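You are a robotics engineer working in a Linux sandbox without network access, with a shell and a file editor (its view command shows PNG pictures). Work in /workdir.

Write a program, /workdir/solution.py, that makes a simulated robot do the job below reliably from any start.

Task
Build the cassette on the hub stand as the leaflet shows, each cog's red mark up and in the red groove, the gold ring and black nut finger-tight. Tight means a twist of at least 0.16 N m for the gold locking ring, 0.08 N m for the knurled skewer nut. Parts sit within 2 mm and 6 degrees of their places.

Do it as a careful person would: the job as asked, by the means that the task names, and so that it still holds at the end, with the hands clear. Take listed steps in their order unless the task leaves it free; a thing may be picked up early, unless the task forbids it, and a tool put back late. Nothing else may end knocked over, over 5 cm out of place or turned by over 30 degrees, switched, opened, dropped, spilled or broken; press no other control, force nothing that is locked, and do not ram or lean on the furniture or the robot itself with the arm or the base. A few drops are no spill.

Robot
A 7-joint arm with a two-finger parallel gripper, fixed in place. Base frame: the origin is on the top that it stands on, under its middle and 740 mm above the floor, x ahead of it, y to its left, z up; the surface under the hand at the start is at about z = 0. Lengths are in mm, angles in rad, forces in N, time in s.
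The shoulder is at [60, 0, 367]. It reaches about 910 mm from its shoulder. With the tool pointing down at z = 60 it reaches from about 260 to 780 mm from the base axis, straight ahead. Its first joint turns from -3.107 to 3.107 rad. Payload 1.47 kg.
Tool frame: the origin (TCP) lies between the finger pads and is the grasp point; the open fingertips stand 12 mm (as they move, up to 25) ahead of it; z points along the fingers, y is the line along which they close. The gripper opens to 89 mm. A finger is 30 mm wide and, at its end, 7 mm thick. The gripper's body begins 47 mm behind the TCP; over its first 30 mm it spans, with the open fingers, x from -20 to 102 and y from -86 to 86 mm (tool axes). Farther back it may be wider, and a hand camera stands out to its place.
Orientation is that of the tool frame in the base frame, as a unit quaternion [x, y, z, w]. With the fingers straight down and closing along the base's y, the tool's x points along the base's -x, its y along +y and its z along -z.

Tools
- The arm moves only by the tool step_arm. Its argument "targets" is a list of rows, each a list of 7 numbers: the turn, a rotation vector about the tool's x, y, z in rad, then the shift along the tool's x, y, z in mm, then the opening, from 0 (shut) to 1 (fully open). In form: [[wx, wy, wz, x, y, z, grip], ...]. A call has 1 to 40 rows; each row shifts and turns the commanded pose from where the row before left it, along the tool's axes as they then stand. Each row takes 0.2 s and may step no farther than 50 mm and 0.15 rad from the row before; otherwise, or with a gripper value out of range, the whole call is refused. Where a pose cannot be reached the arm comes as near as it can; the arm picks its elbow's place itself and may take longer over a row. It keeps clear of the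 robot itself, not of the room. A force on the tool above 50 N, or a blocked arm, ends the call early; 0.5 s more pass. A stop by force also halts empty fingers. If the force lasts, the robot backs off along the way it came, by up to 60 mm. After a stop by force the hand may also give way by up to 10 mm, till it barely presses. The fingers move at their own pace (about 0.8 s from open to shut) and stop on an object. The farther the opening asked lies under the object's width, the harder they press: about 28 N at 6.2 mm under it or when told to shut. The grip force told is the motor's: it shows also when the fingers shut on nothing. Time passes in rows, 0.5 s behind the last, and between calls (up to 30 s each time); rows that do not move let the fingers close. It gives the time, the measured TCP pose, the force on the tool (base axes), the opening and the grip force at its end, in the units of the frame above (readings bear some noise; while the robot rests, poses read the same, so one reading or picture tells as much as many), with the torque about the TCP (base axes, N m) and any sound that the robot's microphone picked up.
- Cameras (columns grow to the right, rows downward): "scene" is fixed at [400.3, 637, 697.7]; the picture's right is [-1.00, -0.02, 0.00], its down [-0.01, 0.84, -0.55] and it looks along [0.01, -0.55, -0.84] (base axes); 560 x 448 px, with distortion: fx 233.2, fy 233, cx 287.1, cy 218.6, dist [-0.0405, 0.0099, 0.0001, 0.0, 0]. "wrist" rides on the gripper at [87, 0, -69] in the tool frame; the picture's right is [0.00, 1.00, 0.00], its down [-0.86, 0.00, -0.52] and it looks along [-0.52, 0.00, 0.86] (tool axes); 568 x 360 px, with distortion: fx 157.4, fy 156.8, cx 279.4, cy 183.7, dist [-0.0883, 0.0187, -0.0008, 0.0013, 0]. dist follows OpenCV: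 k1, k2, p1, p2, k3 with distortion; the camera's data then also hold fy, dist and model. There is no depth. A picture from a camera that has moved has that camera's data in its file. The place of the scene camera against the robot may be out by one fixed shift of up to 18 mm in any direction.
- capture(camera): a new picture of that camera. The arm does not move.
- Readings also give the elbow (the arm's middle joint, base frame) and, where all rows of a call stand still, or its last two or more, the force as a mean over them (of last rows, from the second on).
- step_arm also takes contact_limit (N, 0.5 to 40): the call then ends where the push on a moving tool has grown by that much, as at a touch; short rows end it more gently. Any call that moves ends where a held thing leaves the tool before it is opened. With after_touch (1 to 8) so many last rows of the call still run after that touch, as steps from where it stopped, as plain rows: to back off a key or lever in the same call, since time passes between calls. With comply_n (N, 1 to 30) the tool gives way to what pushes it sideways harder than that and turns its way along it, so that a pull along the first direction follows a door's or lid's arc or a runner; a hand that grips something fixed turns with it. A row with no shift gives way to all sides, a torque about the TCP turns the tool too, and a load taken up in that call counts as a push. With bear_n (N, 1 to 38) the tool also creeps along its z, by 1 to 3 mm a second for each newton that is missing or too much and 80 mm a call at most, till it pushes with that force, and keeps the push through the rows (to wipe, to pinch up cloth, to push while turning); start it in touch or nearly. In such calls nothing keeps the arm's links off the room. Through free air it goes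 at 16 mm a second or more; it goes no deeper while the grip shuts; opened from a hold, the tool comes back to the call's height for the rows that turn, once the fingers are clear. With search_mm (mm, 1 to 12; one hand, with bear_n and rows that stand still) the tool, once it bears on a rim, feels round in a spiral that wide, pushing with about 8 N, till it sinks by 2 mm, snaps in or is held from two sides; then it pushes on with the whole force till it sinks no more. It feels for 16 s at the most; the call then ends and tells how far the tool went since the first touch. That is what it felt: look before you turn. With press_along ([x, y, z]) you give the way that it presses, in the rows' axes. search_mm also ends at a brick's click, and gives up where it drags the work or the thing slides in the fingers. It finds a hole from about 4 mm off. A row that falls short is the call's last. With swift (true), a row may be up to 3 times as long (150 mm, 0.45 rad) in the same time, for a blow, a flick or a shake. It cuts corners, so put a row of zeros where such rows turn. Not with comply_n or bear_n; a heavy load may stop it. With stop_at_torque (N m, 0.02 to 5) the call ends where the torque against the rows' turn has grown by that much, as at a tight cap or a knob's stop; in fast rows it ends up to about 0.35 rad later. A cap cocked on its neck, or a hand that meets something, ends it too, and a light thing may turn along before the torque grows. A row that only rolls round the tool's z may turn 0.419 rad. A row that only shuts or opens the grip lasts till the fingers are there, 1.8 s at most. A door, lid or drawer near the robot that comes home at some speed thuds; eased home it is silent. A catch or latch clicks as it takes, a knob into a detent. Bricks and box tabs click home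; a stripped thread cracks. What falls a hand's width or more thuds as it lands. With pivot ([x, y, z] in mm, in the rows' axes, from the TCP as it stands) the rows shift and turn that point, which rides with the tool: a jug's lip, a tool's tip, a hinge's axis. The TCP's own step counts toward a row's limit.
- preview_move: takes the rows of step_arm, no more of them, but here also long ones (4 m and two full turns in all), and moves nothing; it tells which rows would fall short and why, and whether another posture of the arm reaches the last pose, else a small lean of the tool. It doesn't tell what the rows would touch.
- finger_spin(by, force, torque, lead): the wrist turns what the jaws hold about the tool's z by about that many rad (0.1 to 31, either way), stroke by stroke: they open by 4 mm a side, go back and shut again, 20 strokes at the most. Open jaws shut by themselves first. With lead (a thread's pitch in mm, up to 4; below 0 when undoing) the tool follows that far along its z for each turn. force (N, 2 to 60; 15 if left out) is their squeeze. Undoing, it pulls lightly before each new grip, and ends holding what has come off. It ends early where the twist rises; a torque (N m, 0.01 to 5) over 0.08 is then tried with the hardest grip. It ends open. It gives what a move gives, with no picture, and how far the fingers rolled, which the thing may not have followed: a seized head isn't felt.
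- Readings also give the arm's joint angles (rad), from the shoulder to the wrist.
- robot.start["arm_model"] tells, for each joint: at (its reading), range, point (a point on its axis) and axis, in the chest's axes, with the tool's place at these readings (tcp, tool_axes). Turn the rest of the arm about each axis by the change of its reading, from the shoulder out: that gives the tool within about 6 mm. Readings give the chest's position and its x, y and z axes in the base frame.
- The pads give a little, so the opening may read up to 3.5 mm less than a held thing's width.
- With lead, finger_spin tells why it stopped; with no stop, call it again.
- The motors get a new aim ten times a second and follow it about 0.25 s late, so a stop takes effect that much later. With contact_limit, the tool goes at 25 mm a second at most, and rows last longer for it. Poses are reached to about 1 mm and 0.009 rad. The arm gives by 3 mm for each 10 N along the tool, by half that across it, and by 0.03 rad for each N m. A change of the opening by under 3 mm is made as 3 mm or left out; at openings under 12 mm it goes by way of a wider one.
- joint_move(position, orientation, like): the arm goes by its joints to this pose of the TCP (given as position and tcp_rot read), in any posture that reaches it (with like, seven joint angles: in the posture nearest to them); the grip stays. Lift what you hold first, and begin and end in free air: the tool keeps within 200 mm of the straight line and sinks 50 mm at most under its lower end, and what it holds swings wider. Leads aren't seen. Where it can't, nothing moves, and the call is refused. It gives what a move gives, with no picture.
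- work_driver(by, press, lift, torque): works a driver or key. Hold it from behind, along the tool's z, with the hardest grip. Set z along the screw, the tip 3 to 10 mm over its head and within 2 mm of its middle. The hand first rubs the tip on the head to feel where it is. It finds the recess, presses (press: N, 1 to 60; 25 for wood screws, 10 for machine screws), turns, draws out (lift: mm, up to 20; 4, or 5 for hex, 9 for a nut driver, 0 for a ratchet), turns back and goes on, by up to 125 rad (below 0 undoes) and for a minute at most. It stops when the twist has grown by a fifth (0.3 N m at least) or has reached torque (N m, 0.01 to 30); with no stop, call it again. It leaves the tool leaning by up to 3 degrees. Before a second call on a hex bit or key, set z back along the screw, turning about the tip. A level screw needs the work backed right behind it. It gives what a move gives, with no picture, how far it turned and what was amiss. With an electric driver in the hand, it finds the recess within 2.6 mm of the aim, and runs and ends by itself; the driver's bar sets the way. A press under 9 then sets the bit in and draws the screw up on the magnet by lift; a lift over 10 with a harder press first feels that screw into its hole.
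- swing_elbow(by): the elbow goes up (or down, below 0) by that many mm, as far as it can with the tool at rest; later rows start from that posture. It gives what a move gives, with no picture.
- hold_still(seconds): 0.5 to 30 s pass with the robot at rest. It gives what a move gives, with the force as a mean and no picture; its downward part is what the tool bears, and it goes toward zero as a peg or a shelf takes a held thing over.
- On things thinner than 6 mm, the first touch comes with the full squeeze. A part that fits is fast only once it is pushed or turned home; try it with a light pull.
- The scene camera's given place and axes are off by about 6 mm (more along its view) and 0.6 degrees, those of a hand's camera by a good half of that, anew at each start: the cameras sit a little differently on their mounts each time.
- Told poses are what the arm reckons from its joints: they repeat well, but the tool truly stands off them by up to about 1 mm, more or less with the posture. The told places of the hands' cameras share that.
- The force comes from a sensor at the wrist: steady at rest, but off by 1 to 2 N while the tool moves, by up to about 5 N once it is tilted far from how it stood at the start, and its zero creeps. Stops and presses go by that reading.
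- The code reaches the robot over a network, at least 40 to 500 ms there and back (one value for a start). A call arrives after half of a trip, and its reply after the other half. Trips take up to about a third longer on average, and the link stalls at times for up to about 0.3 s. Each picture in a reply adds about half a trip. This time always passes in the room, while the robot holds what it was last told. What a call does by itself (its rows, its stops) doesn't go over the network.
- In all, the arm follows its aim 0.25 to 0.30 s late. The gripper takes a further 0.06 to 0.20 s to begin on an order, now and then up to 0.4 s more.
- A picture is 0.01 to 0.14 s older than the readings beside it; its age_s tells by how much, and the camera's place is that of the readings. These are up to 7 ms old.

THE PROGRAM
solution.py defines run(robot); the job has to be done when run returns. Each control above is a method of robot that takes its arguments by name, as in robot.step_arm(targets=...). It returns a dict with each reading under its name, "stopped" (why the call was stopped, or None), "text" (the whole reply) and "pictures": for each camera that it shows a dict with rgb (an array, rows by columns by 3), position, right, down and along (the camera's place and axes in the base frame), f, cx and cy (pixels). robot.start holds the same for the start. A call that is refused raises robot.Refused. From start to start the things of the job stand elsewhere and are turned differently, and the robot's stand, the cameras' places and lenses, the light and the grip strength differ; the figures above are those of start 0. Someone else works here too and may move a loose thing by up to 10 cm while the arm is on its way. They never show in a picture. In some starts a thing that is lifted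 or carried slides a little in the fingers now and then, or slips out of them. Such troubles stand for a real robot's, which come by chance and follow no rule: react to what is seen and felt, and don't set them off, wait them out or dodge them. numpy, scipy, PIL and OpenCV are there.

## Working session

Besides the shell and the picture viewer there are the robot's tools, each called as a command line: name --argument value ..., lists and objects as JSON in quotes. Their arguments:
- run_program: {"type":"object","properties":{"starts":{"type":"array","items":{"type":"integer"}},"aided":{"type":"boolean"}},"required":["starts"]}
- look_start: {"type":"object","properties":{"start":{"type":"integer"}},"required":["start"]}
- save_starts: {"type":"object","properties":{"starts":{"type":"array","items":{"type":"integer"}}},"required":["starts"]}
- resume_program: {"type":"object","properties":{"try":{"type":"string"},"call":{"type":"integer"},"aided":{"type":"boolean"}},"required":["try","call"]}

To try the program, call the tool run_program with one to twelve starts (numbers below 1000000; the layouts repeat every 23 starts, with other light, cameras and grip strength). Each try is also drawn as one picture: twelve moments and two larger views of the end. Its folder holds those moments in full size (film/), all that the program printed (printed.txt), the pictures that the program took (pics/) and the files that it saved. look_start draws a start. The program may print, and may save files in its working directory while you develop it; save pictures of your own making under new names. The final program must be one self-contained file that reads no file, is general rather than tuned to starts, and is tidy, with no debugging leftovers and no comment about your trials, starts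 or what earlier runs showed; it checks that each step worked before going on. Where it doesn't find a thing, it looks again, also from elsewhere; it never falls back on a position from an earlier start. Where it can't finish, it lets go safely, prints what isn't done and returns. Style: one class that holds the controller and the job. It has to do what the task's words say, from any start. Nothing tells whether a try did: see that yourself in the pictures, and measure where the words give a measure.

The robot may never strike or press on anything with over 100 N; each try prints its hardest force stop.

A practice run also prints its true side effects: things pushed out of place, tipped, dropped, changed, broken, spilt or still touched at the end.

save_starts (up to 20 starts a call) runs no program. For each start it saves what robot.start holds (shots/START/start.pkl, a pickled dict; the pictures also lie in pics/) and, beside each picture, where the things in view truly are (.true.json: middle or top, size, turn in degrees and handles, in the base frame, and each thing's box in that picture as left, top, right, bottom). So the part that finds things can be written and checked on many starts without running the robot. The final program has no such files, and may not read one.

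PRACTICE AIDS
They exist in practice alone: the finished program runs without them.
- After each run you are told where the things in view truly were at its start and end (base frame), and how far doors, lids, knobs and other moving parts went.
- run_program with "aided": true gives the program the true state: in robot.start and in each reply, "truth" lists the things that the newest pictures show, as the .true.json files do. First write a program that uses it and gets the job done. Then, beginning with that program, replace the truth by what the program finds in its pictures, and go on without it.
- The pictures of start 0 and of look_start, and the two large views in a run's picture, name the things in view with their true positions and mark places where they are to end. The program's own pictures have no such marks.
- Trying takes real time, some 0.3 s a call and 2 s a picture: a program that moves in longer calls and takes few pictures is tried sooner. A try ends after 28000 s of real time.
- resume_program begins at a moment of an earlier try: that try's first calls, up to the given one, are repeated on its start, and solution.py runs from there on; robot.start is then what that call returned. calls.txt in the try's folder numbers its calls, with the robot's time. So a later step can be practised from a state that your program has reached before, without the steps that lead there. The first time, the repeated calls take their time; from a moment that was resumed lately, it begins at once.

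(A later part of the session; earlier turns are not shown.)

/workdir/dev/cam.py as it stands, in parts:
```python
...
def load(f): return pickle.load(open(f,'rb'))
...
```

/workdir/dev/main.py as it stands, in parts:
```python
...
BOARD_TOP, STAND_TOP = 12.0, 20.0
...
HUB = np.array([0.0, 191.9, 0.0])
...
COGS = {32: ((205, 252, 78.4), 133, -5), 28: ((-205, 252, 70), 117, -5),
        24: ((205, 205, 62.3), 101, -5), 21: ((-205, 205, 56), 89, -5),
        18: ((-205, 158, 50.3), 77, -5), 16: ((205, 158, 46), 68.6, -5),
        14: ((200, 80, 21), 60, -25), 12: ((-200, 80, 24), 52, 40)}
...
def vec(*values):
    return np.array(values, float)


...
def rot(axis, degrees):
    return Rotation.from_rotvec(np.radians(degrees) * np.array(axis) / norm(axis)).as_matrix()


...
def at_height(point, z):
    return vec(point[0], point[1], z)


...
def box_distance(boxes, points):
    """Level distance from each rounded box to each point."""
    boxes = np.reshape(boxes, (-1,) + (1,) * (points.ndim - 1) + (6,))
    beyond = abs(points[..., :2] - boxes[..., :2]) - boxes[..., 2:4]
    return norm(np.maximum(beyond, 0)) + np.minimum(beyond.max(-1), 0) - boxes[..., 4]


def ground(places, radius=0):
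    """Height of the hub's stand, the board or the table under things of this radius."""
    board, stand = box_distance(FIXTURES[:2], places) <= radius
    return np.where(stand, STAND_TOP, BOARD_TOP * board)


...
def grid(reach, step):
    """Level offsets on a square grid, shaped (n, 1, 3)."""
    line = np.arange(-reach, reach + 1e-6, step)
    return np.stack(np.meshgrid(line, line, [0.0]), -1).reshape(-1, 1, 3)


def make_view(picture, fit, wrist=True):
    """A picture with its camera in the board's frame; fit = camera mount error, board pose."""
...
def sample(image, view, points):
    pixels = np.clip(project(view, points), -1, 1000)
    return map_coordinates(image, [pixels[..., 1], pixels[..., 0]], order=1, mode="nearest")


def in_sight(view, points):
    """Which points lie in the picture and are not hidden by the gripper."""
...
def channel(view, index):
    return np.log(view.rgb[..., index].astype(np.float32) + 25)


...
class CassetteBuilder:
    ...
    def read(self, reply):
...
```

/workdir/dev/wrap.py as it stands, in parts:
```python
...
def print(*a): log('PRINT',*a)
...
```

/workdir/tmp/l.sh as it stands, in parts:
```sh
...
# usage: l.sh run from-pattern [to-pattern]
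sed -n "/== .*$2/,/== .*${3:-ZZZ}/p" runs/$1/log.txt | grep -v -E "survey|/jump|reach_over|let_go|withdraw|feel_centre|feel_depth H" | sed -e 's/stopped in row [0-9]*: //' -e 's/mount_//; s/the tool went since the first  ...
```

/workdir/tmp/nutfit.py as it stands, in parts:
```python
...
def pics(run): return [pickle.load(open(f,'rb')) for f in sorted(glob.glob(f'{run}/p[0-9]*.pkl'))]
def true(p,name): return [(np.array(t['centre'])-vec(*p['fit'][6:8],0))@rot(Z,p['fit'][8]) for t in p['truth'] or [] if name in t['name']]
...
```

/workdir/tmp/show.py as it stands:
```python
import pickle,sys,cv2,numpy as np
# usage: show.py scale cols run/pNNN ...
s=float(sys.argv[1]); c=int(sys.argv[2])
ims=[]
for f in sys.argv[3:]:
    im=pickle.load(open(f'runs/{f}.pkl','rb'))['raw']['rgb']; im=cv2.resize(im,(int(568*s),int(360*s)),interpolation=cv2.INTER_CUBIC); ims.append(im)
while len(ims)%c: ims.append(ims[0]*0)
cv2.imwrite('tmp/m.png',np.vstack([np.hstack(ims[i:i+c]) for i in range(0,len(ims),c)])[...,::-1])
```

View /workdir/tmp/m.png

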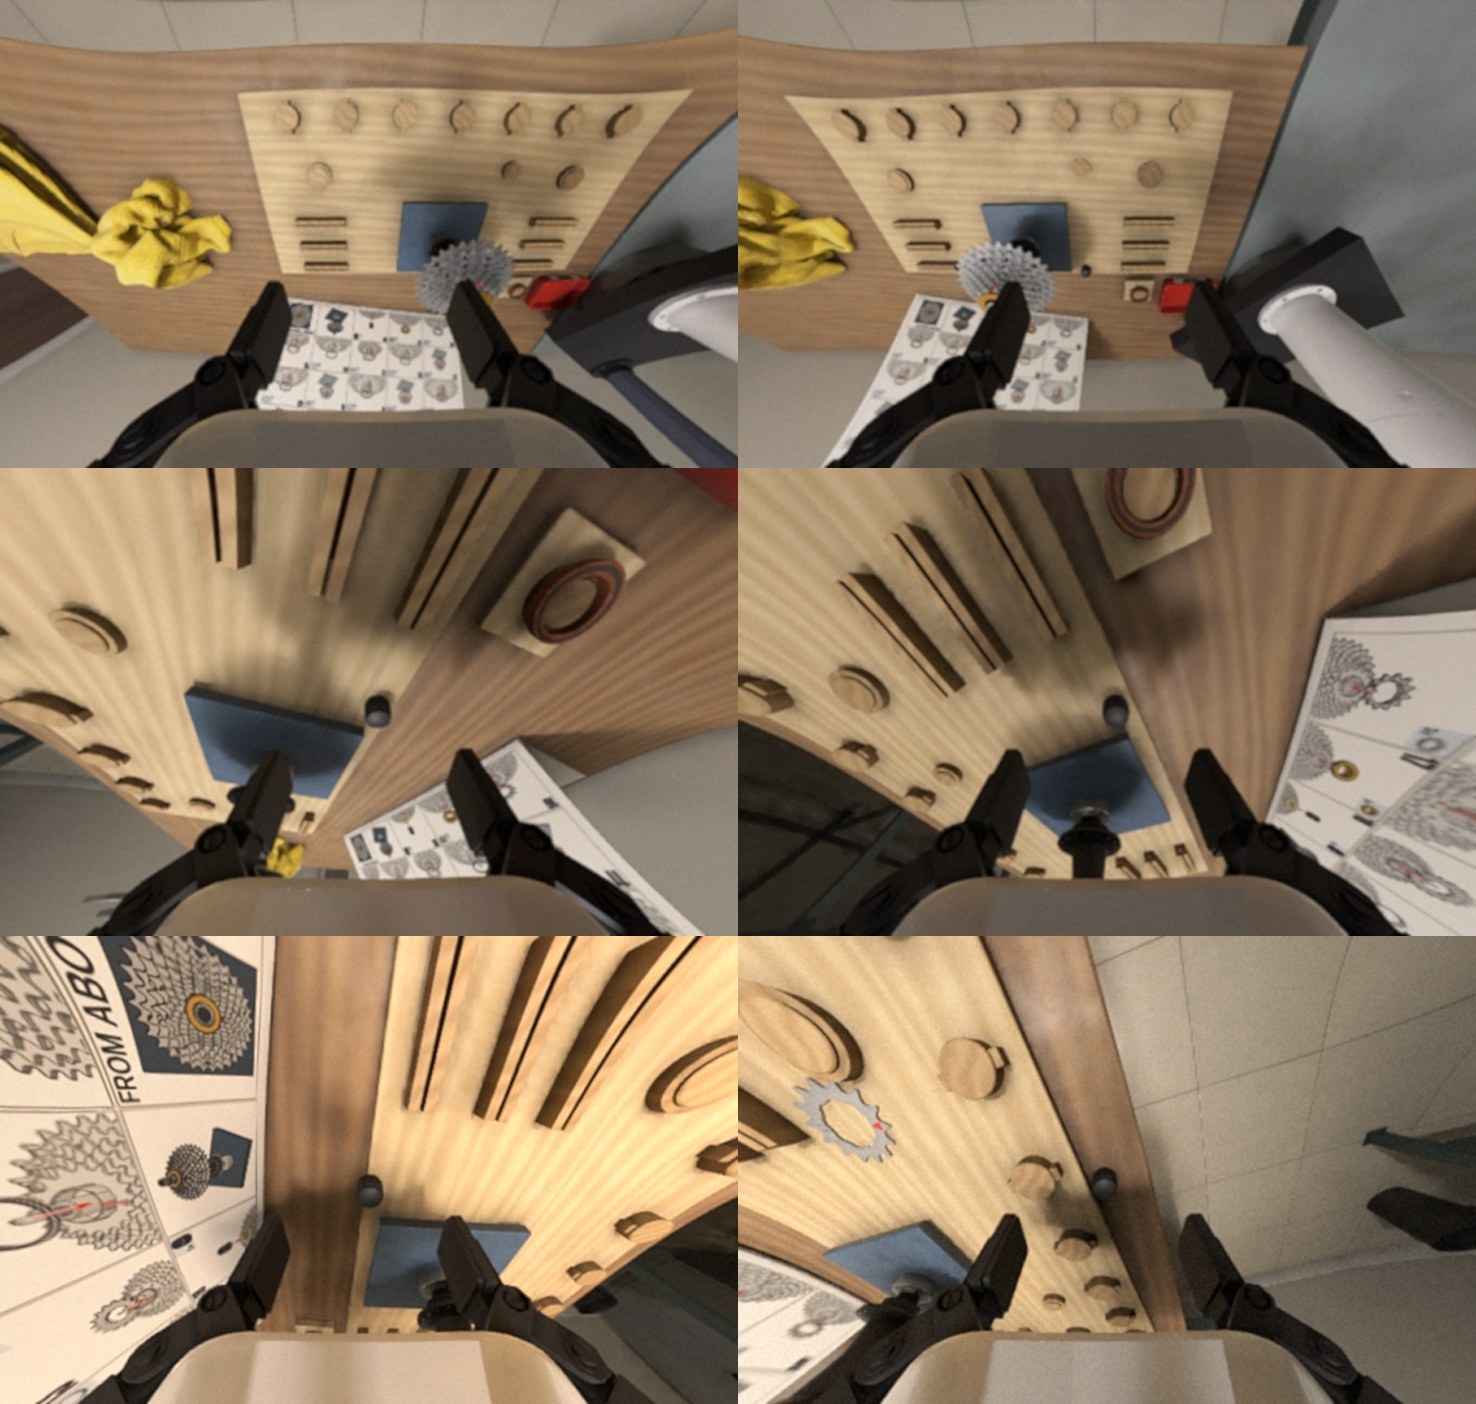

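```bash
cd /workdir && python3 tmp/show.py 1.3 2 026_start41/p017 026_start37/p307 026_start41/p110 026_start41/p112 2>/dev/null || (ls runs/026_start37/p*.pkl | sed 's/.*\///' | tr '\n' ' '; python3 tmp/show.py 1.3 2 026_start41/p017 026_start41/p088 026_start41/p110 026_start41/p112)
```

```text
p003.pkl p005.pkl p007.pkl p009.pkl p011.pkl p017.pkl p036.pkl p051.pkl p071.pkl p087.pkl p106.pkl p122.pkl p141.pkl p157.pkl p177.pkl p192.pkl p212.pkl p227.pkl p245.pkl p265.pkl p284.pkl p366.pkl p370.pkl p372.pkl p375.pkl p379.pkl p386.pkl p388.pkl p391.pkl p395.pkl p402.pkl p404.pkl p407.pkl p411.pkl p420.pkl p422.pkl p425.pkl p429.pkl p436.pkl p438.pkl p441.pkl p445.pkl 
```

View /workdir/tmp/m.png

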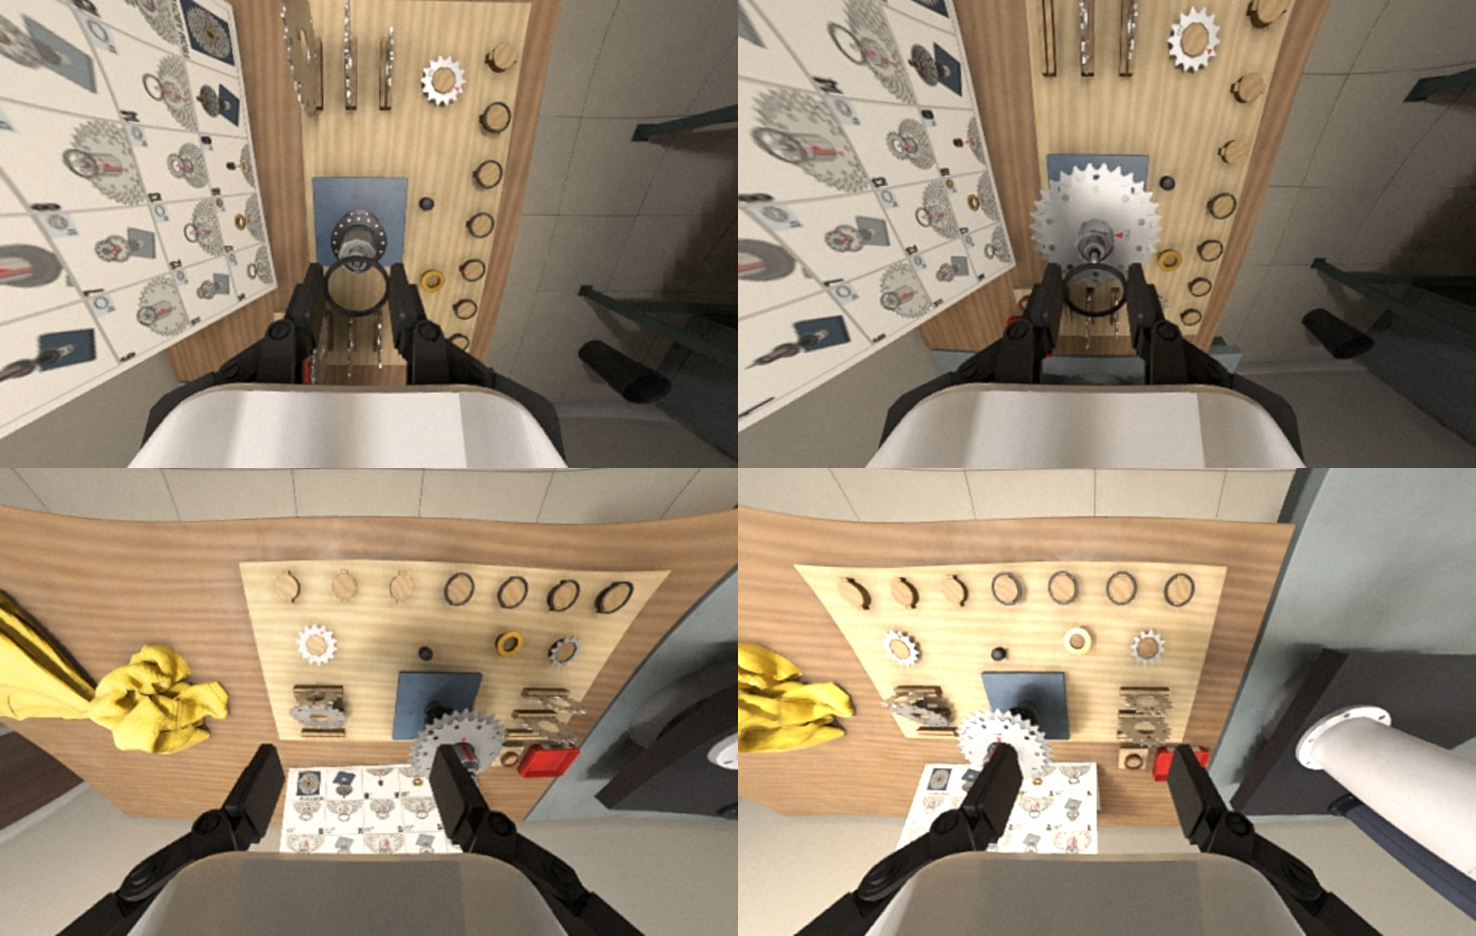

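```bash
cd /workdir && cat > tmp/t7.py <<'E'
__name__='x'
exec(open('tmp/nutfit.py').read())
import time
def V(r,n,d=(0,0,0)):
    p=pickle.load(open(f'runs/{r}/p{n:03d}.pkl','rb')); f=p['fit'].copy(); f[6:]+=d; return make_view(p['raw'],f)
def detail(view,s):
    red=channel(view,0); return cv2.GaussianBlur(red,(0,0),s)-cv2.GaussianBlur(red,(0,0),2.5*s)
def track(first,view):
    places=(vec(0,120,BOARD_TOP)+grid(306,3))[:,0]
    places=places[in_sight(first,places)&(ground(places,6)>0)&(box_distance((-120,HUB[1],80,0,110,0),places)[0]>0)]
    move=np.zeros(3)
    for s in (6,3,1.2):
        was,image=sample(detail(first,s),first,places),detail(view,s)
        fit=least_squares(lambda m: sample(image,view,(places-HUB)@rot(Z,m[2]).T+HUB+at_height(m,0))-was,move,loss='cauchy',f_scale=.02,diff_step=None,x_scale='jac',xtol=1e-3)
        move=fit.x
    return move.round(2),round(np.corrcoef(was,fit.fun+was)[0,1],2),len(places)
for r,ns in (('026_start37',(17,51,87,122,157,192,227,245,265,284,366)),('026_start41',(17,53,88))):
    for n in ns[1:]:
        t=time.time(); print(r,n,*track(V(r,ns[0]),V(r,n)),*track(V(r,ns[0]),V(r,n,(12,-14,2))),round(time.time()-t,2))
E
python3 tmp/t7.py
```

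```text
026_start37 51 [-0.85  0.31 -0.01] 0.69 10068 [ 6.47 18.65 -2.01] 0.69 10068 0.29
026_start37 87 [-0.51  0.54 -0.02] 0.64 10068 [ 6.84 18.88 -2.03] 0.64 10068 0.33
026_start37 122 [-0.27  0.39 -0.01] 0.6 10068 [ 7.06 18.71 -2.02] 0.6 10068 0.34
026_start37 157 [-0.01  0.88 -0.09] 0.56 10068 [ 7.34 19.2  -2.1 ] 0.56 10068 0.35
026_start37 192 [-0.67  1.06 -0.23] 0.18 10068 [ 6.69 19.37 -2.22] 0.18 10068 0.62
026_start37 227 [-1.03  0.76 -0.15] 0.24 10068 [ 6.34 19.1  -2.15] 0.24 10068 0.68
026_start37 245 [-0.25  0.28  0.01] 0.42 10068 [ 7.09 18.62 -2.  ] 0.41 10068 0.41
026_start37 265 [-0.16  0.77 -0.18] 0.36 10068 [ 7.15 19.1  -2.19] 0.36 10068 0.44
026_start37 284 [-0.82  0.65 -0.09] 0.34 10068 [ 6.67 19.1  -2.22] 0.34 10068 0.87
026_start37 366 [ 2.39  0.84 -0.26] 0.25 10068 [ 9.83 19.07 -2.29] 0.25 10068 0.53
026_start41 53 [-0.93  0.25  0.01] 0.55 11142 [-4.81 15.24 -2.04] 0.55 11142 0.65
026_start41 88 [-1.54  0.32 -0.12] 0.51 11142 [-5.51 15.29 -2.13] 0.51 11142 0.49
```

```bash
cd /workdir && cat > tmp/t8.py <<'E'
__name__='x'
exec(open('tmp/nutfit.py').read())
for n in (3,11,17,53,88,110):
    p=pickle.load(open(f'runs/026_start41/p{n:03d}.pkl','rb'))
    print(n,p['raw'].get('age_s'),[t['name'][:9]+str(true(dict(p,truth=[t]),'')[0][:2].round(1)) for t in p['truth'] if any(k in t['name'] for k in('stand','board','hub','fourteen','twelve','sixteen','eighteen','nut','bearing'))])
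print([t['name'] for t in p['truth']]); print([t for t in p['truth'] if 'twenty four' in t['name']])
E
python3 tmp/t8.py
```

```text
3 0.044 ['eighteen [-207.   147.5]', 'sixteen t[202.6 147.7]', 'fourteen [197.4  69.9]', 'twelve to[-202.1   70.2]']
11 0.018 ['eighteen [-209.8  157.1]', 'sixteen t[199.8 157.8]', 'fourteen [194.7  80. ]', 'twelve to[-204.8   79.8]']
17 0.015 ['eighteen [-207.3  160.4]', 'sixteen t[202.2 158. ]', 'fourteen [196.9  80.2]', 'twelve to[-202.6   82. ]']
53 0.043 ['eighteen [-207.3  160.4]', 'sixteen t[202.2 158. ]', 'fourteen [196.9  80.2]', 'twelve to[-203.6   82. ]']
88 0.014 ['eighteen [-208.3  160.4]', 'sixteen t[201.2 158.1]', 'fourteen [195.9  80.2]', 'twelve to[-203.5   83. ]']
110 0.02 ['eighteen [-208.3  160.4]', 'sixteen t[201.1 157.1]', 'fourteen [195.9  80.2]', 'twelve to[-203.5   83. ]']
['cog spacer', 'thirty two tooth cog', 'cog spacer', 'twenty eight tooth cog', 'cog spacer', 'twenty four tooth cog', 'cog spacer', 'twenty one tooth cog', 'cog spacer', 'eighteen tooth cog', 'cog spacer', 'sixteen tooth cog', 'cog spacer', 'fourteen tooth cog', 'twelve tooth cog', 'gold locking ring']
[{'name': 'twenty four tooth cog', 'centre': [771.0, 42.0, 39.0], 'size': [101.0, 101.0, 2.0], 'yaw': 174.0, 'tilt': 149, 'foot_top_z': [9.0, 68.0]}]
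```

```bash
cd /workdir && cat > tmp/t8.py <<'E'
__name__='x'
exec(open('tmp/nutfit.py').read())
for n in (3,11,17,53,88,110):
    p=pickle.load(open(f'runs/026_start41/p{n:03d}.pkl','rb'))
    print(n,p['fit'].round(3),[t['centre'][:2] for t in p['truth'] if any(k in t['name'] for k in('fourteen','twelve','sixteen','eighteen'))])
N={'fourteen':14,'twelve':12,'sixteen':16,'eighteen':18,'twenty one':21,'twenty four':24,'twenty eight':28,'thirty two':32}
for r in sorted(glob.glob('runs/02[236]_*')):
    P=pics(r); p=dict(P[0],fit=P[5]['fit'])
    E=np.array([c-COGS[t][0] for k,t in N.items() for c in true(p,k)]); print(r,E.mean(0).round(1),E.std(0).round(1),p['fit'][:6].round(3),[q['raw']['age_s'] for q in P[:5]])
E
python3 tmp/t8.py
```

```text
3 [   0.       0.       0.       0.       0.       0.     582.571 -158.286    3.054] [[368.0, -22.0], [777.0, 0.0], [776.0, -78.0], [377.0, -99.0]]
11 [   0.       0.       0.       0.       0.       0.     585.714 -168.       2.982] [[368.0, -22.0], [777.0, 0.0], [776.0, -78.0], [377.0, -99.0]]
17 [   4.375    0.2     -2.807   -0.005    0.006   -0.004  580.759 -168.812    3.127] [[365.0, -20.0], [774.0, 0.0], [773.0, -78.0], [374.0, -98.0]]
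53 [   4.375    0.2     -2.807   -0.005    0.006   -0.004  580.759 -168.812    3.127] [[365.0, -20.0], [774.0, 0.0], [773.0, -78.0], [373.0, -98.0]]
88 [   4.375    0.2     -2.807   -0.005    0.006   -0.004  580.759 -168.812    3.127] [[364.0, -20.0], [773.0, 0.0], [772.0, -78.0], [373.0, -97.0]]
110 [   4.375    0.2     -2.807   -0.005    0.006   -0.004  580.759 -168.812    3.127] [[364.0, -20.0], [773.0, -1.0], [772.0, -78.0], [373.0, -97.0]]
runs/022_start23 [-0.6  0.3 -0.4] [0.2 0.5 0.6] [ 2.492 -0.553 -1.283 -0.004  0.005 -0.004] [0.04, 0.032, 0.053, 0.025, 0.025]
runs/022_start26 [ 0.3 -0.8 -0.4] [0.3 0.2 0.6] [-1.1   -1.216 -4.229  0.     0.005  0.002] [0.022, 0.039, 0.018, 0.02, 0.043]
runs/022_start27 [-0.2  0.1 -0.4] [0.3 0.2 0.6] [1.55  1.715 8.262 0.001 0.    0.007] [0.042, 0.038, 0.033, 0.025, 0.042]
runs/022_start42 [-0.4  0.3 -0.4] [0.1 0.3 0.6] [ 1.877  0.191 -6.544 -0.005 -0.003  0.002] [0.036, 0.036, 0.037, 0.017, 0.03]
runs/023_start35 [ 0.6 -0.6 -0.4] [0.3 0.3 0.6] [-1.651  1.516 -1.04  -0.002 -0.    -0.001] [0.057, 0.053, 0.024, 0.042, 0.047]
runs/023_start36 [ 0.2 -0.9 -0.4] [0.3 0.3 0.6] [ 0.384  1.012  3.477 -0.002  0.007  0.002] [0.095, 0.088, 0.094, 0.108, 0.081]
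runs/023_start37 [-0.3 -0.2 -0.4] [0.3 0.3 0.6] [-2.207 -0.654  4.738 -0.003  0.001  0.005] [0.031, 0.024, 0.04, 0.025, 0.019]
runs/023_start38 [-1.  -1.3 -0.4] [0.3 0.9 0.6] [-0.293  1.234  7.927 -0.005  0.007 -0.002] [0.042, 0.032, 0.048, 0.025, 0.038]
runs/023_start39 [ 0.1  0.5 -0.4] [0.3 0.4 0.6] [ 0.251  0.357  0.56  -0.004  0.003  0.001] [0.115, 0.106, 0.101, 0.097, 0.095]
runs/023_start40 [-0.7  0.6 -0.4] [0.4 0.1 0.6] [-1.726  1.815  3.378 -0.003 -0.002 -0.005] [0.098, 0.07, 0.076, 0.075, 0.082]
runs/023_start41 [ 0.4  0.  -0.4] [0.3 0.6 0.6] [ 4.395  0.38  -3.007 -0.004  0.006 -0.005] [0.024, 0.03, 0.042, 0.037, 0.025]
runs/023_start43 [-1.3 -0.7 -0.4] [0.3 0.4 0.6] [ 0.753  1.933 -0.316 -0.008  0.004  0.001] [0.043, 0.028, 0.045, 0.022, 0.049]
runs/023_start44 [-0.1 -0.4 -0.4] [0.3 0.4 0.6] [-1.387  0.782 -1.924 -0.007  0.003 -0.004] [0.035, 0.047, 0.043, 0.041, 0.024]
runs/023_start47 [-0.2 -0.2 -0.4] [0.2 0.5 0.6] [ 0.388 -1.202 -1.045 -0.004  0.005 -0.002] [0.097, 0.087, 0.079, 0.071, 0.074]
runs/023_start53 [-0.4  0.  -0.4] [0.2 0.5 0.6] [-1.663  0.568  2.548 -0.001  0.001  0.002] [0.047, 0.028, 0.044, 0.049, 0.043]
runs/023_start54 [-0.5  0.4 -0.4] [0.2 0.4 0.6] [ 1.15   1.914  4.279 -0.008 -0.    -0.001] [0.03, 0.046, 0.032, 0.026, 0.045]
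runs/026_start37 [-0.3 -0.4 -0.4] [0.3 0.3 0.6] [-2.489 -0.528  4.772 -0.003  0.002  0.005] [0.041, 0.04, 0.023, 0.042, 0.036]
runs/026_start41 [ 0.3  0.1 -0.4] [0.3 0.5 0.6] [ 4.375  0.2   -2.807 -0.005  0.006 -0.004] [0.044, 0.013, 0.026, 0.03, 0.018]
```

```bash
cd /workdir && sed -n '/== the 12/,/== the skewer/p' runs/026_start37/log.txt | grep -E "press_home|mount_ring|screw|let_go|TRUE" | sed -e 's/ e([^)]*)//; s/screw //; s/stopped in row [0-9]*: //' | cut -c1-100 | awk 'NR<32 || NR>58 || NR%4==0'
```

```text
   TRUE twelve (1.5 -1.0 220.0) yaw 0.5 tilt 0 [218.0, 223.0] mine (1.2 -1.0 221.7) hub(-0.0 0.3)
275 561s let_go/grip P(0.8 191.6 182.0) F(-0.6 0.4 0.3)  g 61.2 
276 562s press_home P(0.8 190.4 195.6) F(-0.5 -0.1 0.4)  g 61.2 
277 564s press_home P(0.1 191.0 197.4) F(-0.5 0.3 0.1)  g 40.0 
278 566s press_home/feel P(0.2 191.5 187.9)  F(-0.7 0.2 1.0)  g 40.0 STOP
   TRUE gold locking ring (-1.4 0.1 222.0) yaw 9.5 tilt 0 [217.0, 227.0] mine (-0.3 0.2 225.2) hub(-
289 586s mount_ring H(-0.1 0.1 180.7) F(-0.8 0.4 0.1)  g 38.9 
290 588s mount_ring/feel H(-0.5 -0.1 173.1)  F(-0.6 0.4 0.3)  g 38.9 STOP
291 589s let_go/grip P(0.5 191.6 191.3) F(-0.7 0.2 0.3)  g 46.8 
292 590s P(0.5 191.6 191.3) F(-0.7 0.2 0.3) T-0.01 q7 -0.2 g 46.8 
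293 592s P(0.2 191.8 191.4) F(-0.7 0.3 0.2) T0.00 q7 -1.7 g 50.0 
294 595s P(0.2 191.5 190.5) F(-0.6 0.9 0.3) T0.02 q7 2.7 g 38.9 
295 599s P(0.5 192.3 190.3) F(-0.7 0.3 0.1) T-0.02 q7 -2.6 g 49.0 
296 603s P(0.1 191.9 189.5) F(-1.1 0.7 3.0) T0.03 q7 2.6 g 39.2 
297 607s P(0.1 191.4 188.8) F(-0.4 0.2 0.4) T-0.02 q7 -2.6 g 49.0 
298 608s P(-0.6 192.0 189.9) F(-0.7 0.4 0.4) T0.00 q7 -2.6 g 49.0 
299 612s P(-0.2 191.5 188.8) F(-2.6 -1.5 3.7) T0.03 q7 2.6 g 39.2 
300 617s P(-0.1 192.8 187.9) F(-0.5 0.2 0.2) T0.00 q7 -2.6 g 49.3 
301 618s P(0.7 191.6 189.5) F(-0.6 0.5 -0.1) T-0.01 q7 -2.6 g 49.3 
302 623s P(0.5 191.6 188.5) F(-1.3 0.7 3.0) T0.03 q7 2.6 g 38.9 
303 627s P(-0.1 191.9 187.9) F(-0.5 0.2 0.3) T-0.01 q7 -2.6 g 49.0 
304 628s P(0.5 191.8 188.8) F(-0.4 0.2 0.2) T-0.02 q7 -2.6 g 49.0 
305 633s P(0.5 191.6 187.8) F(-1.8 0.6 3.4) T0.07 q7 2.6 g 39.2 
306 637s P(0.5 191.7 187.3) F(-0.7 0.5 0.4) T0.00 q7 -2.6 g 49.0 
307 638s P(0.8 191.4 188.3) F(-0.5 0.3 0.5) T-0.02 q7 -2.6 g 49.0 
308 640s P(0.4 191.3 188.3)  F(0.2 0.1 0.1) T-0.15 q7 -1.5 g 39.2 STOP the torque grew by the amount
309 641s P(0.3 191.3 188.4) F(-0.9 0.3 0.7) T0.13 q7 -1.4 g 39.2 
310 642s P(0.3 191.3 188.4) F(-0.9 0.1 0.3) T0.11 q7 -1.3 g 39.2 
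311 643s P(0.3 191.3 188.4) F(-0.8 0.7 0.1) T0.11 q7 -1.2 g 39.2 
312 644s P(0.3 191.3 188.4) F(-0.8 0.0 0.3) T0.12 q7 -1.0 g 39.2 
313 645s P(0.2 191.3 188.4) F(-0.9 0.8 0.4) T0.11 q7 -0.9 g 39.2 
314 646s P(0.2 191.3 188.4) F(-0.9 0.6 0.3) T0.07 q7 -0.8 g 39.2 
318 650s P(-0.1 191.6 188.1) F(-0.8 -0.1 0.2) T0.12 q7 -0.3 g 39.2 
322 654s P(0.0 191.7 188.1) F(-2.6 2.1 1.1) T0.08 q7 0.1 g 39.2 
326 658s P(0.1 191.8 188.1) F(-2.5 2.5 0.9) T0.07 q7 0.6 g 39.2 
330 662s P(0.2 192.0 188.1) F(-0.7 1.1 0.2) T0.07 q7 1.0 g 39.2 
334 666s P(0.3 191.9 188.1) F(2.0 1.3 0.1) T0.10 q7 1.5 g 39.2 
338 670s P(0.2 192.0 188.4) F(2.2 1.8 0.1) T0.07 q7 2.0 g 39.2 
341 672s P(0.3 191.9 188.4) F(1.7 1.7 0.2) T0.07 q7 2.3 g 39.2 
342 674s P(0.3 191.9 188.4) F(2.3 2.0 0.4) T0.07 q7 2.5 g 39.2 
343 674s P(0.4 191.8 188.4) F(1.9 1.4 0.3) T0.07 q7 2.6 g 39.2 
344 676s P(0.4 191.8 188.4) F(0.2 1.3 0.4) T0.05 q7 2.7 g 39.2 
345 679s P(0.2 191.8 187.7) F(-0.8 0.6 0.3) T-0.01 q7 -2.6 g 49.3 
346 680s P(-0.4 191.1 189.7) F(-0.5 0.5 0.0) T-0.01 q7 -2.6 g 49.3 
347 685s P(-0.0 191.5 188.8) F(-0.4 1.8 3.0) T0.03 q7 2.6 g 38.9 
348 688s P(-0.1 191.9 187.6) F(-0.7 0.3 0.2) T-0.01 q7 -2.6 g 49.3 
349 689s P(0.2 191.6 188.7) F(-0.5 0.5 0.3) T-0.01 q7 -2.6 g 49.3 
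350 694s P(0.5 191.2 188.6)  F(-0.9 0.4 0.3) T-0.04 q7 0.5 g 39.2 STOP the torque grew by the amount
351 695s P(0.5 191.2 188.6) F(-0.6 0.8 0.2) T0.04 q7 0.6 g 39.2 
352 696s P(0.5 191.2 188.6) F(-0.5 -0.1 0.0) T0.06 q7 0.7 g 39.2 
353 697s P(0.5 191.2 188.6) F(-0.4 0.6 0.3) T0.05 q7 0.8 g 39.2 
354 698s P(0.3 191.2 188.6) F(-0.6 -0.1 0.3) T0.06 q7 1.0 g 39.2 
355 699s P(0.3 191.2 188.6) F(-0.5 0.6 0.5) T0.08 q7 1.1 g 39.2 
356 700s P(0.3 191.2 188.5) F(-0.8 0.3 0.0) T0.02 q7 1.2 g 39.2 
357 701s P(0.3 191.2 188.5) F(-1.3 0.7 0.5) T0.06 q7 1.3 g 39.2 
358 702s P(0.3 191.2 188.5) F(-0.2 0.7 0.1) T0.06 q7 1.4 g 39.2 
359 703s P(0.3 191.2 188.5) F(-0.6 -0.2 0.3) T0.13 q7 1.5 g 39.2 
360 704s P(0.3 191.1 188.5) F(-0.9 0.4 0.6) T0.17 q7 1.7 g 39.2 
361 705s P(0.3 191.3 188.5) F(-1.2 0.1 0.6) T0.16 q7 1.8 g 39.2 
362 706s P(0.2 191.2 188.4) F(-0.6 0.7 0.8) T0.17 q7 1.9 g 39.2 
363 707s P(0.3 191.3 188.4) F(-0.2 0.4 0.0) T0.24 q7 2.0 g 38.9 
364 708s let_go/grip P(0.3 191.4 188.4) F(-0.4 0.4 0.1)  g 46.8 
   TRUE twelve (-0.0 0.3 161.0) yaw -1.5 tilt 0 [159.0, 164.0] mine (0.8 0.5 221.4) hub(-0.0 0.3)
   TRUE gold locking ring (-0.0 0.3 163.0) yaw 133.5 tilt 0 [158.0, 168.0] mine (0.8 0.5 221.4) hub(
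```

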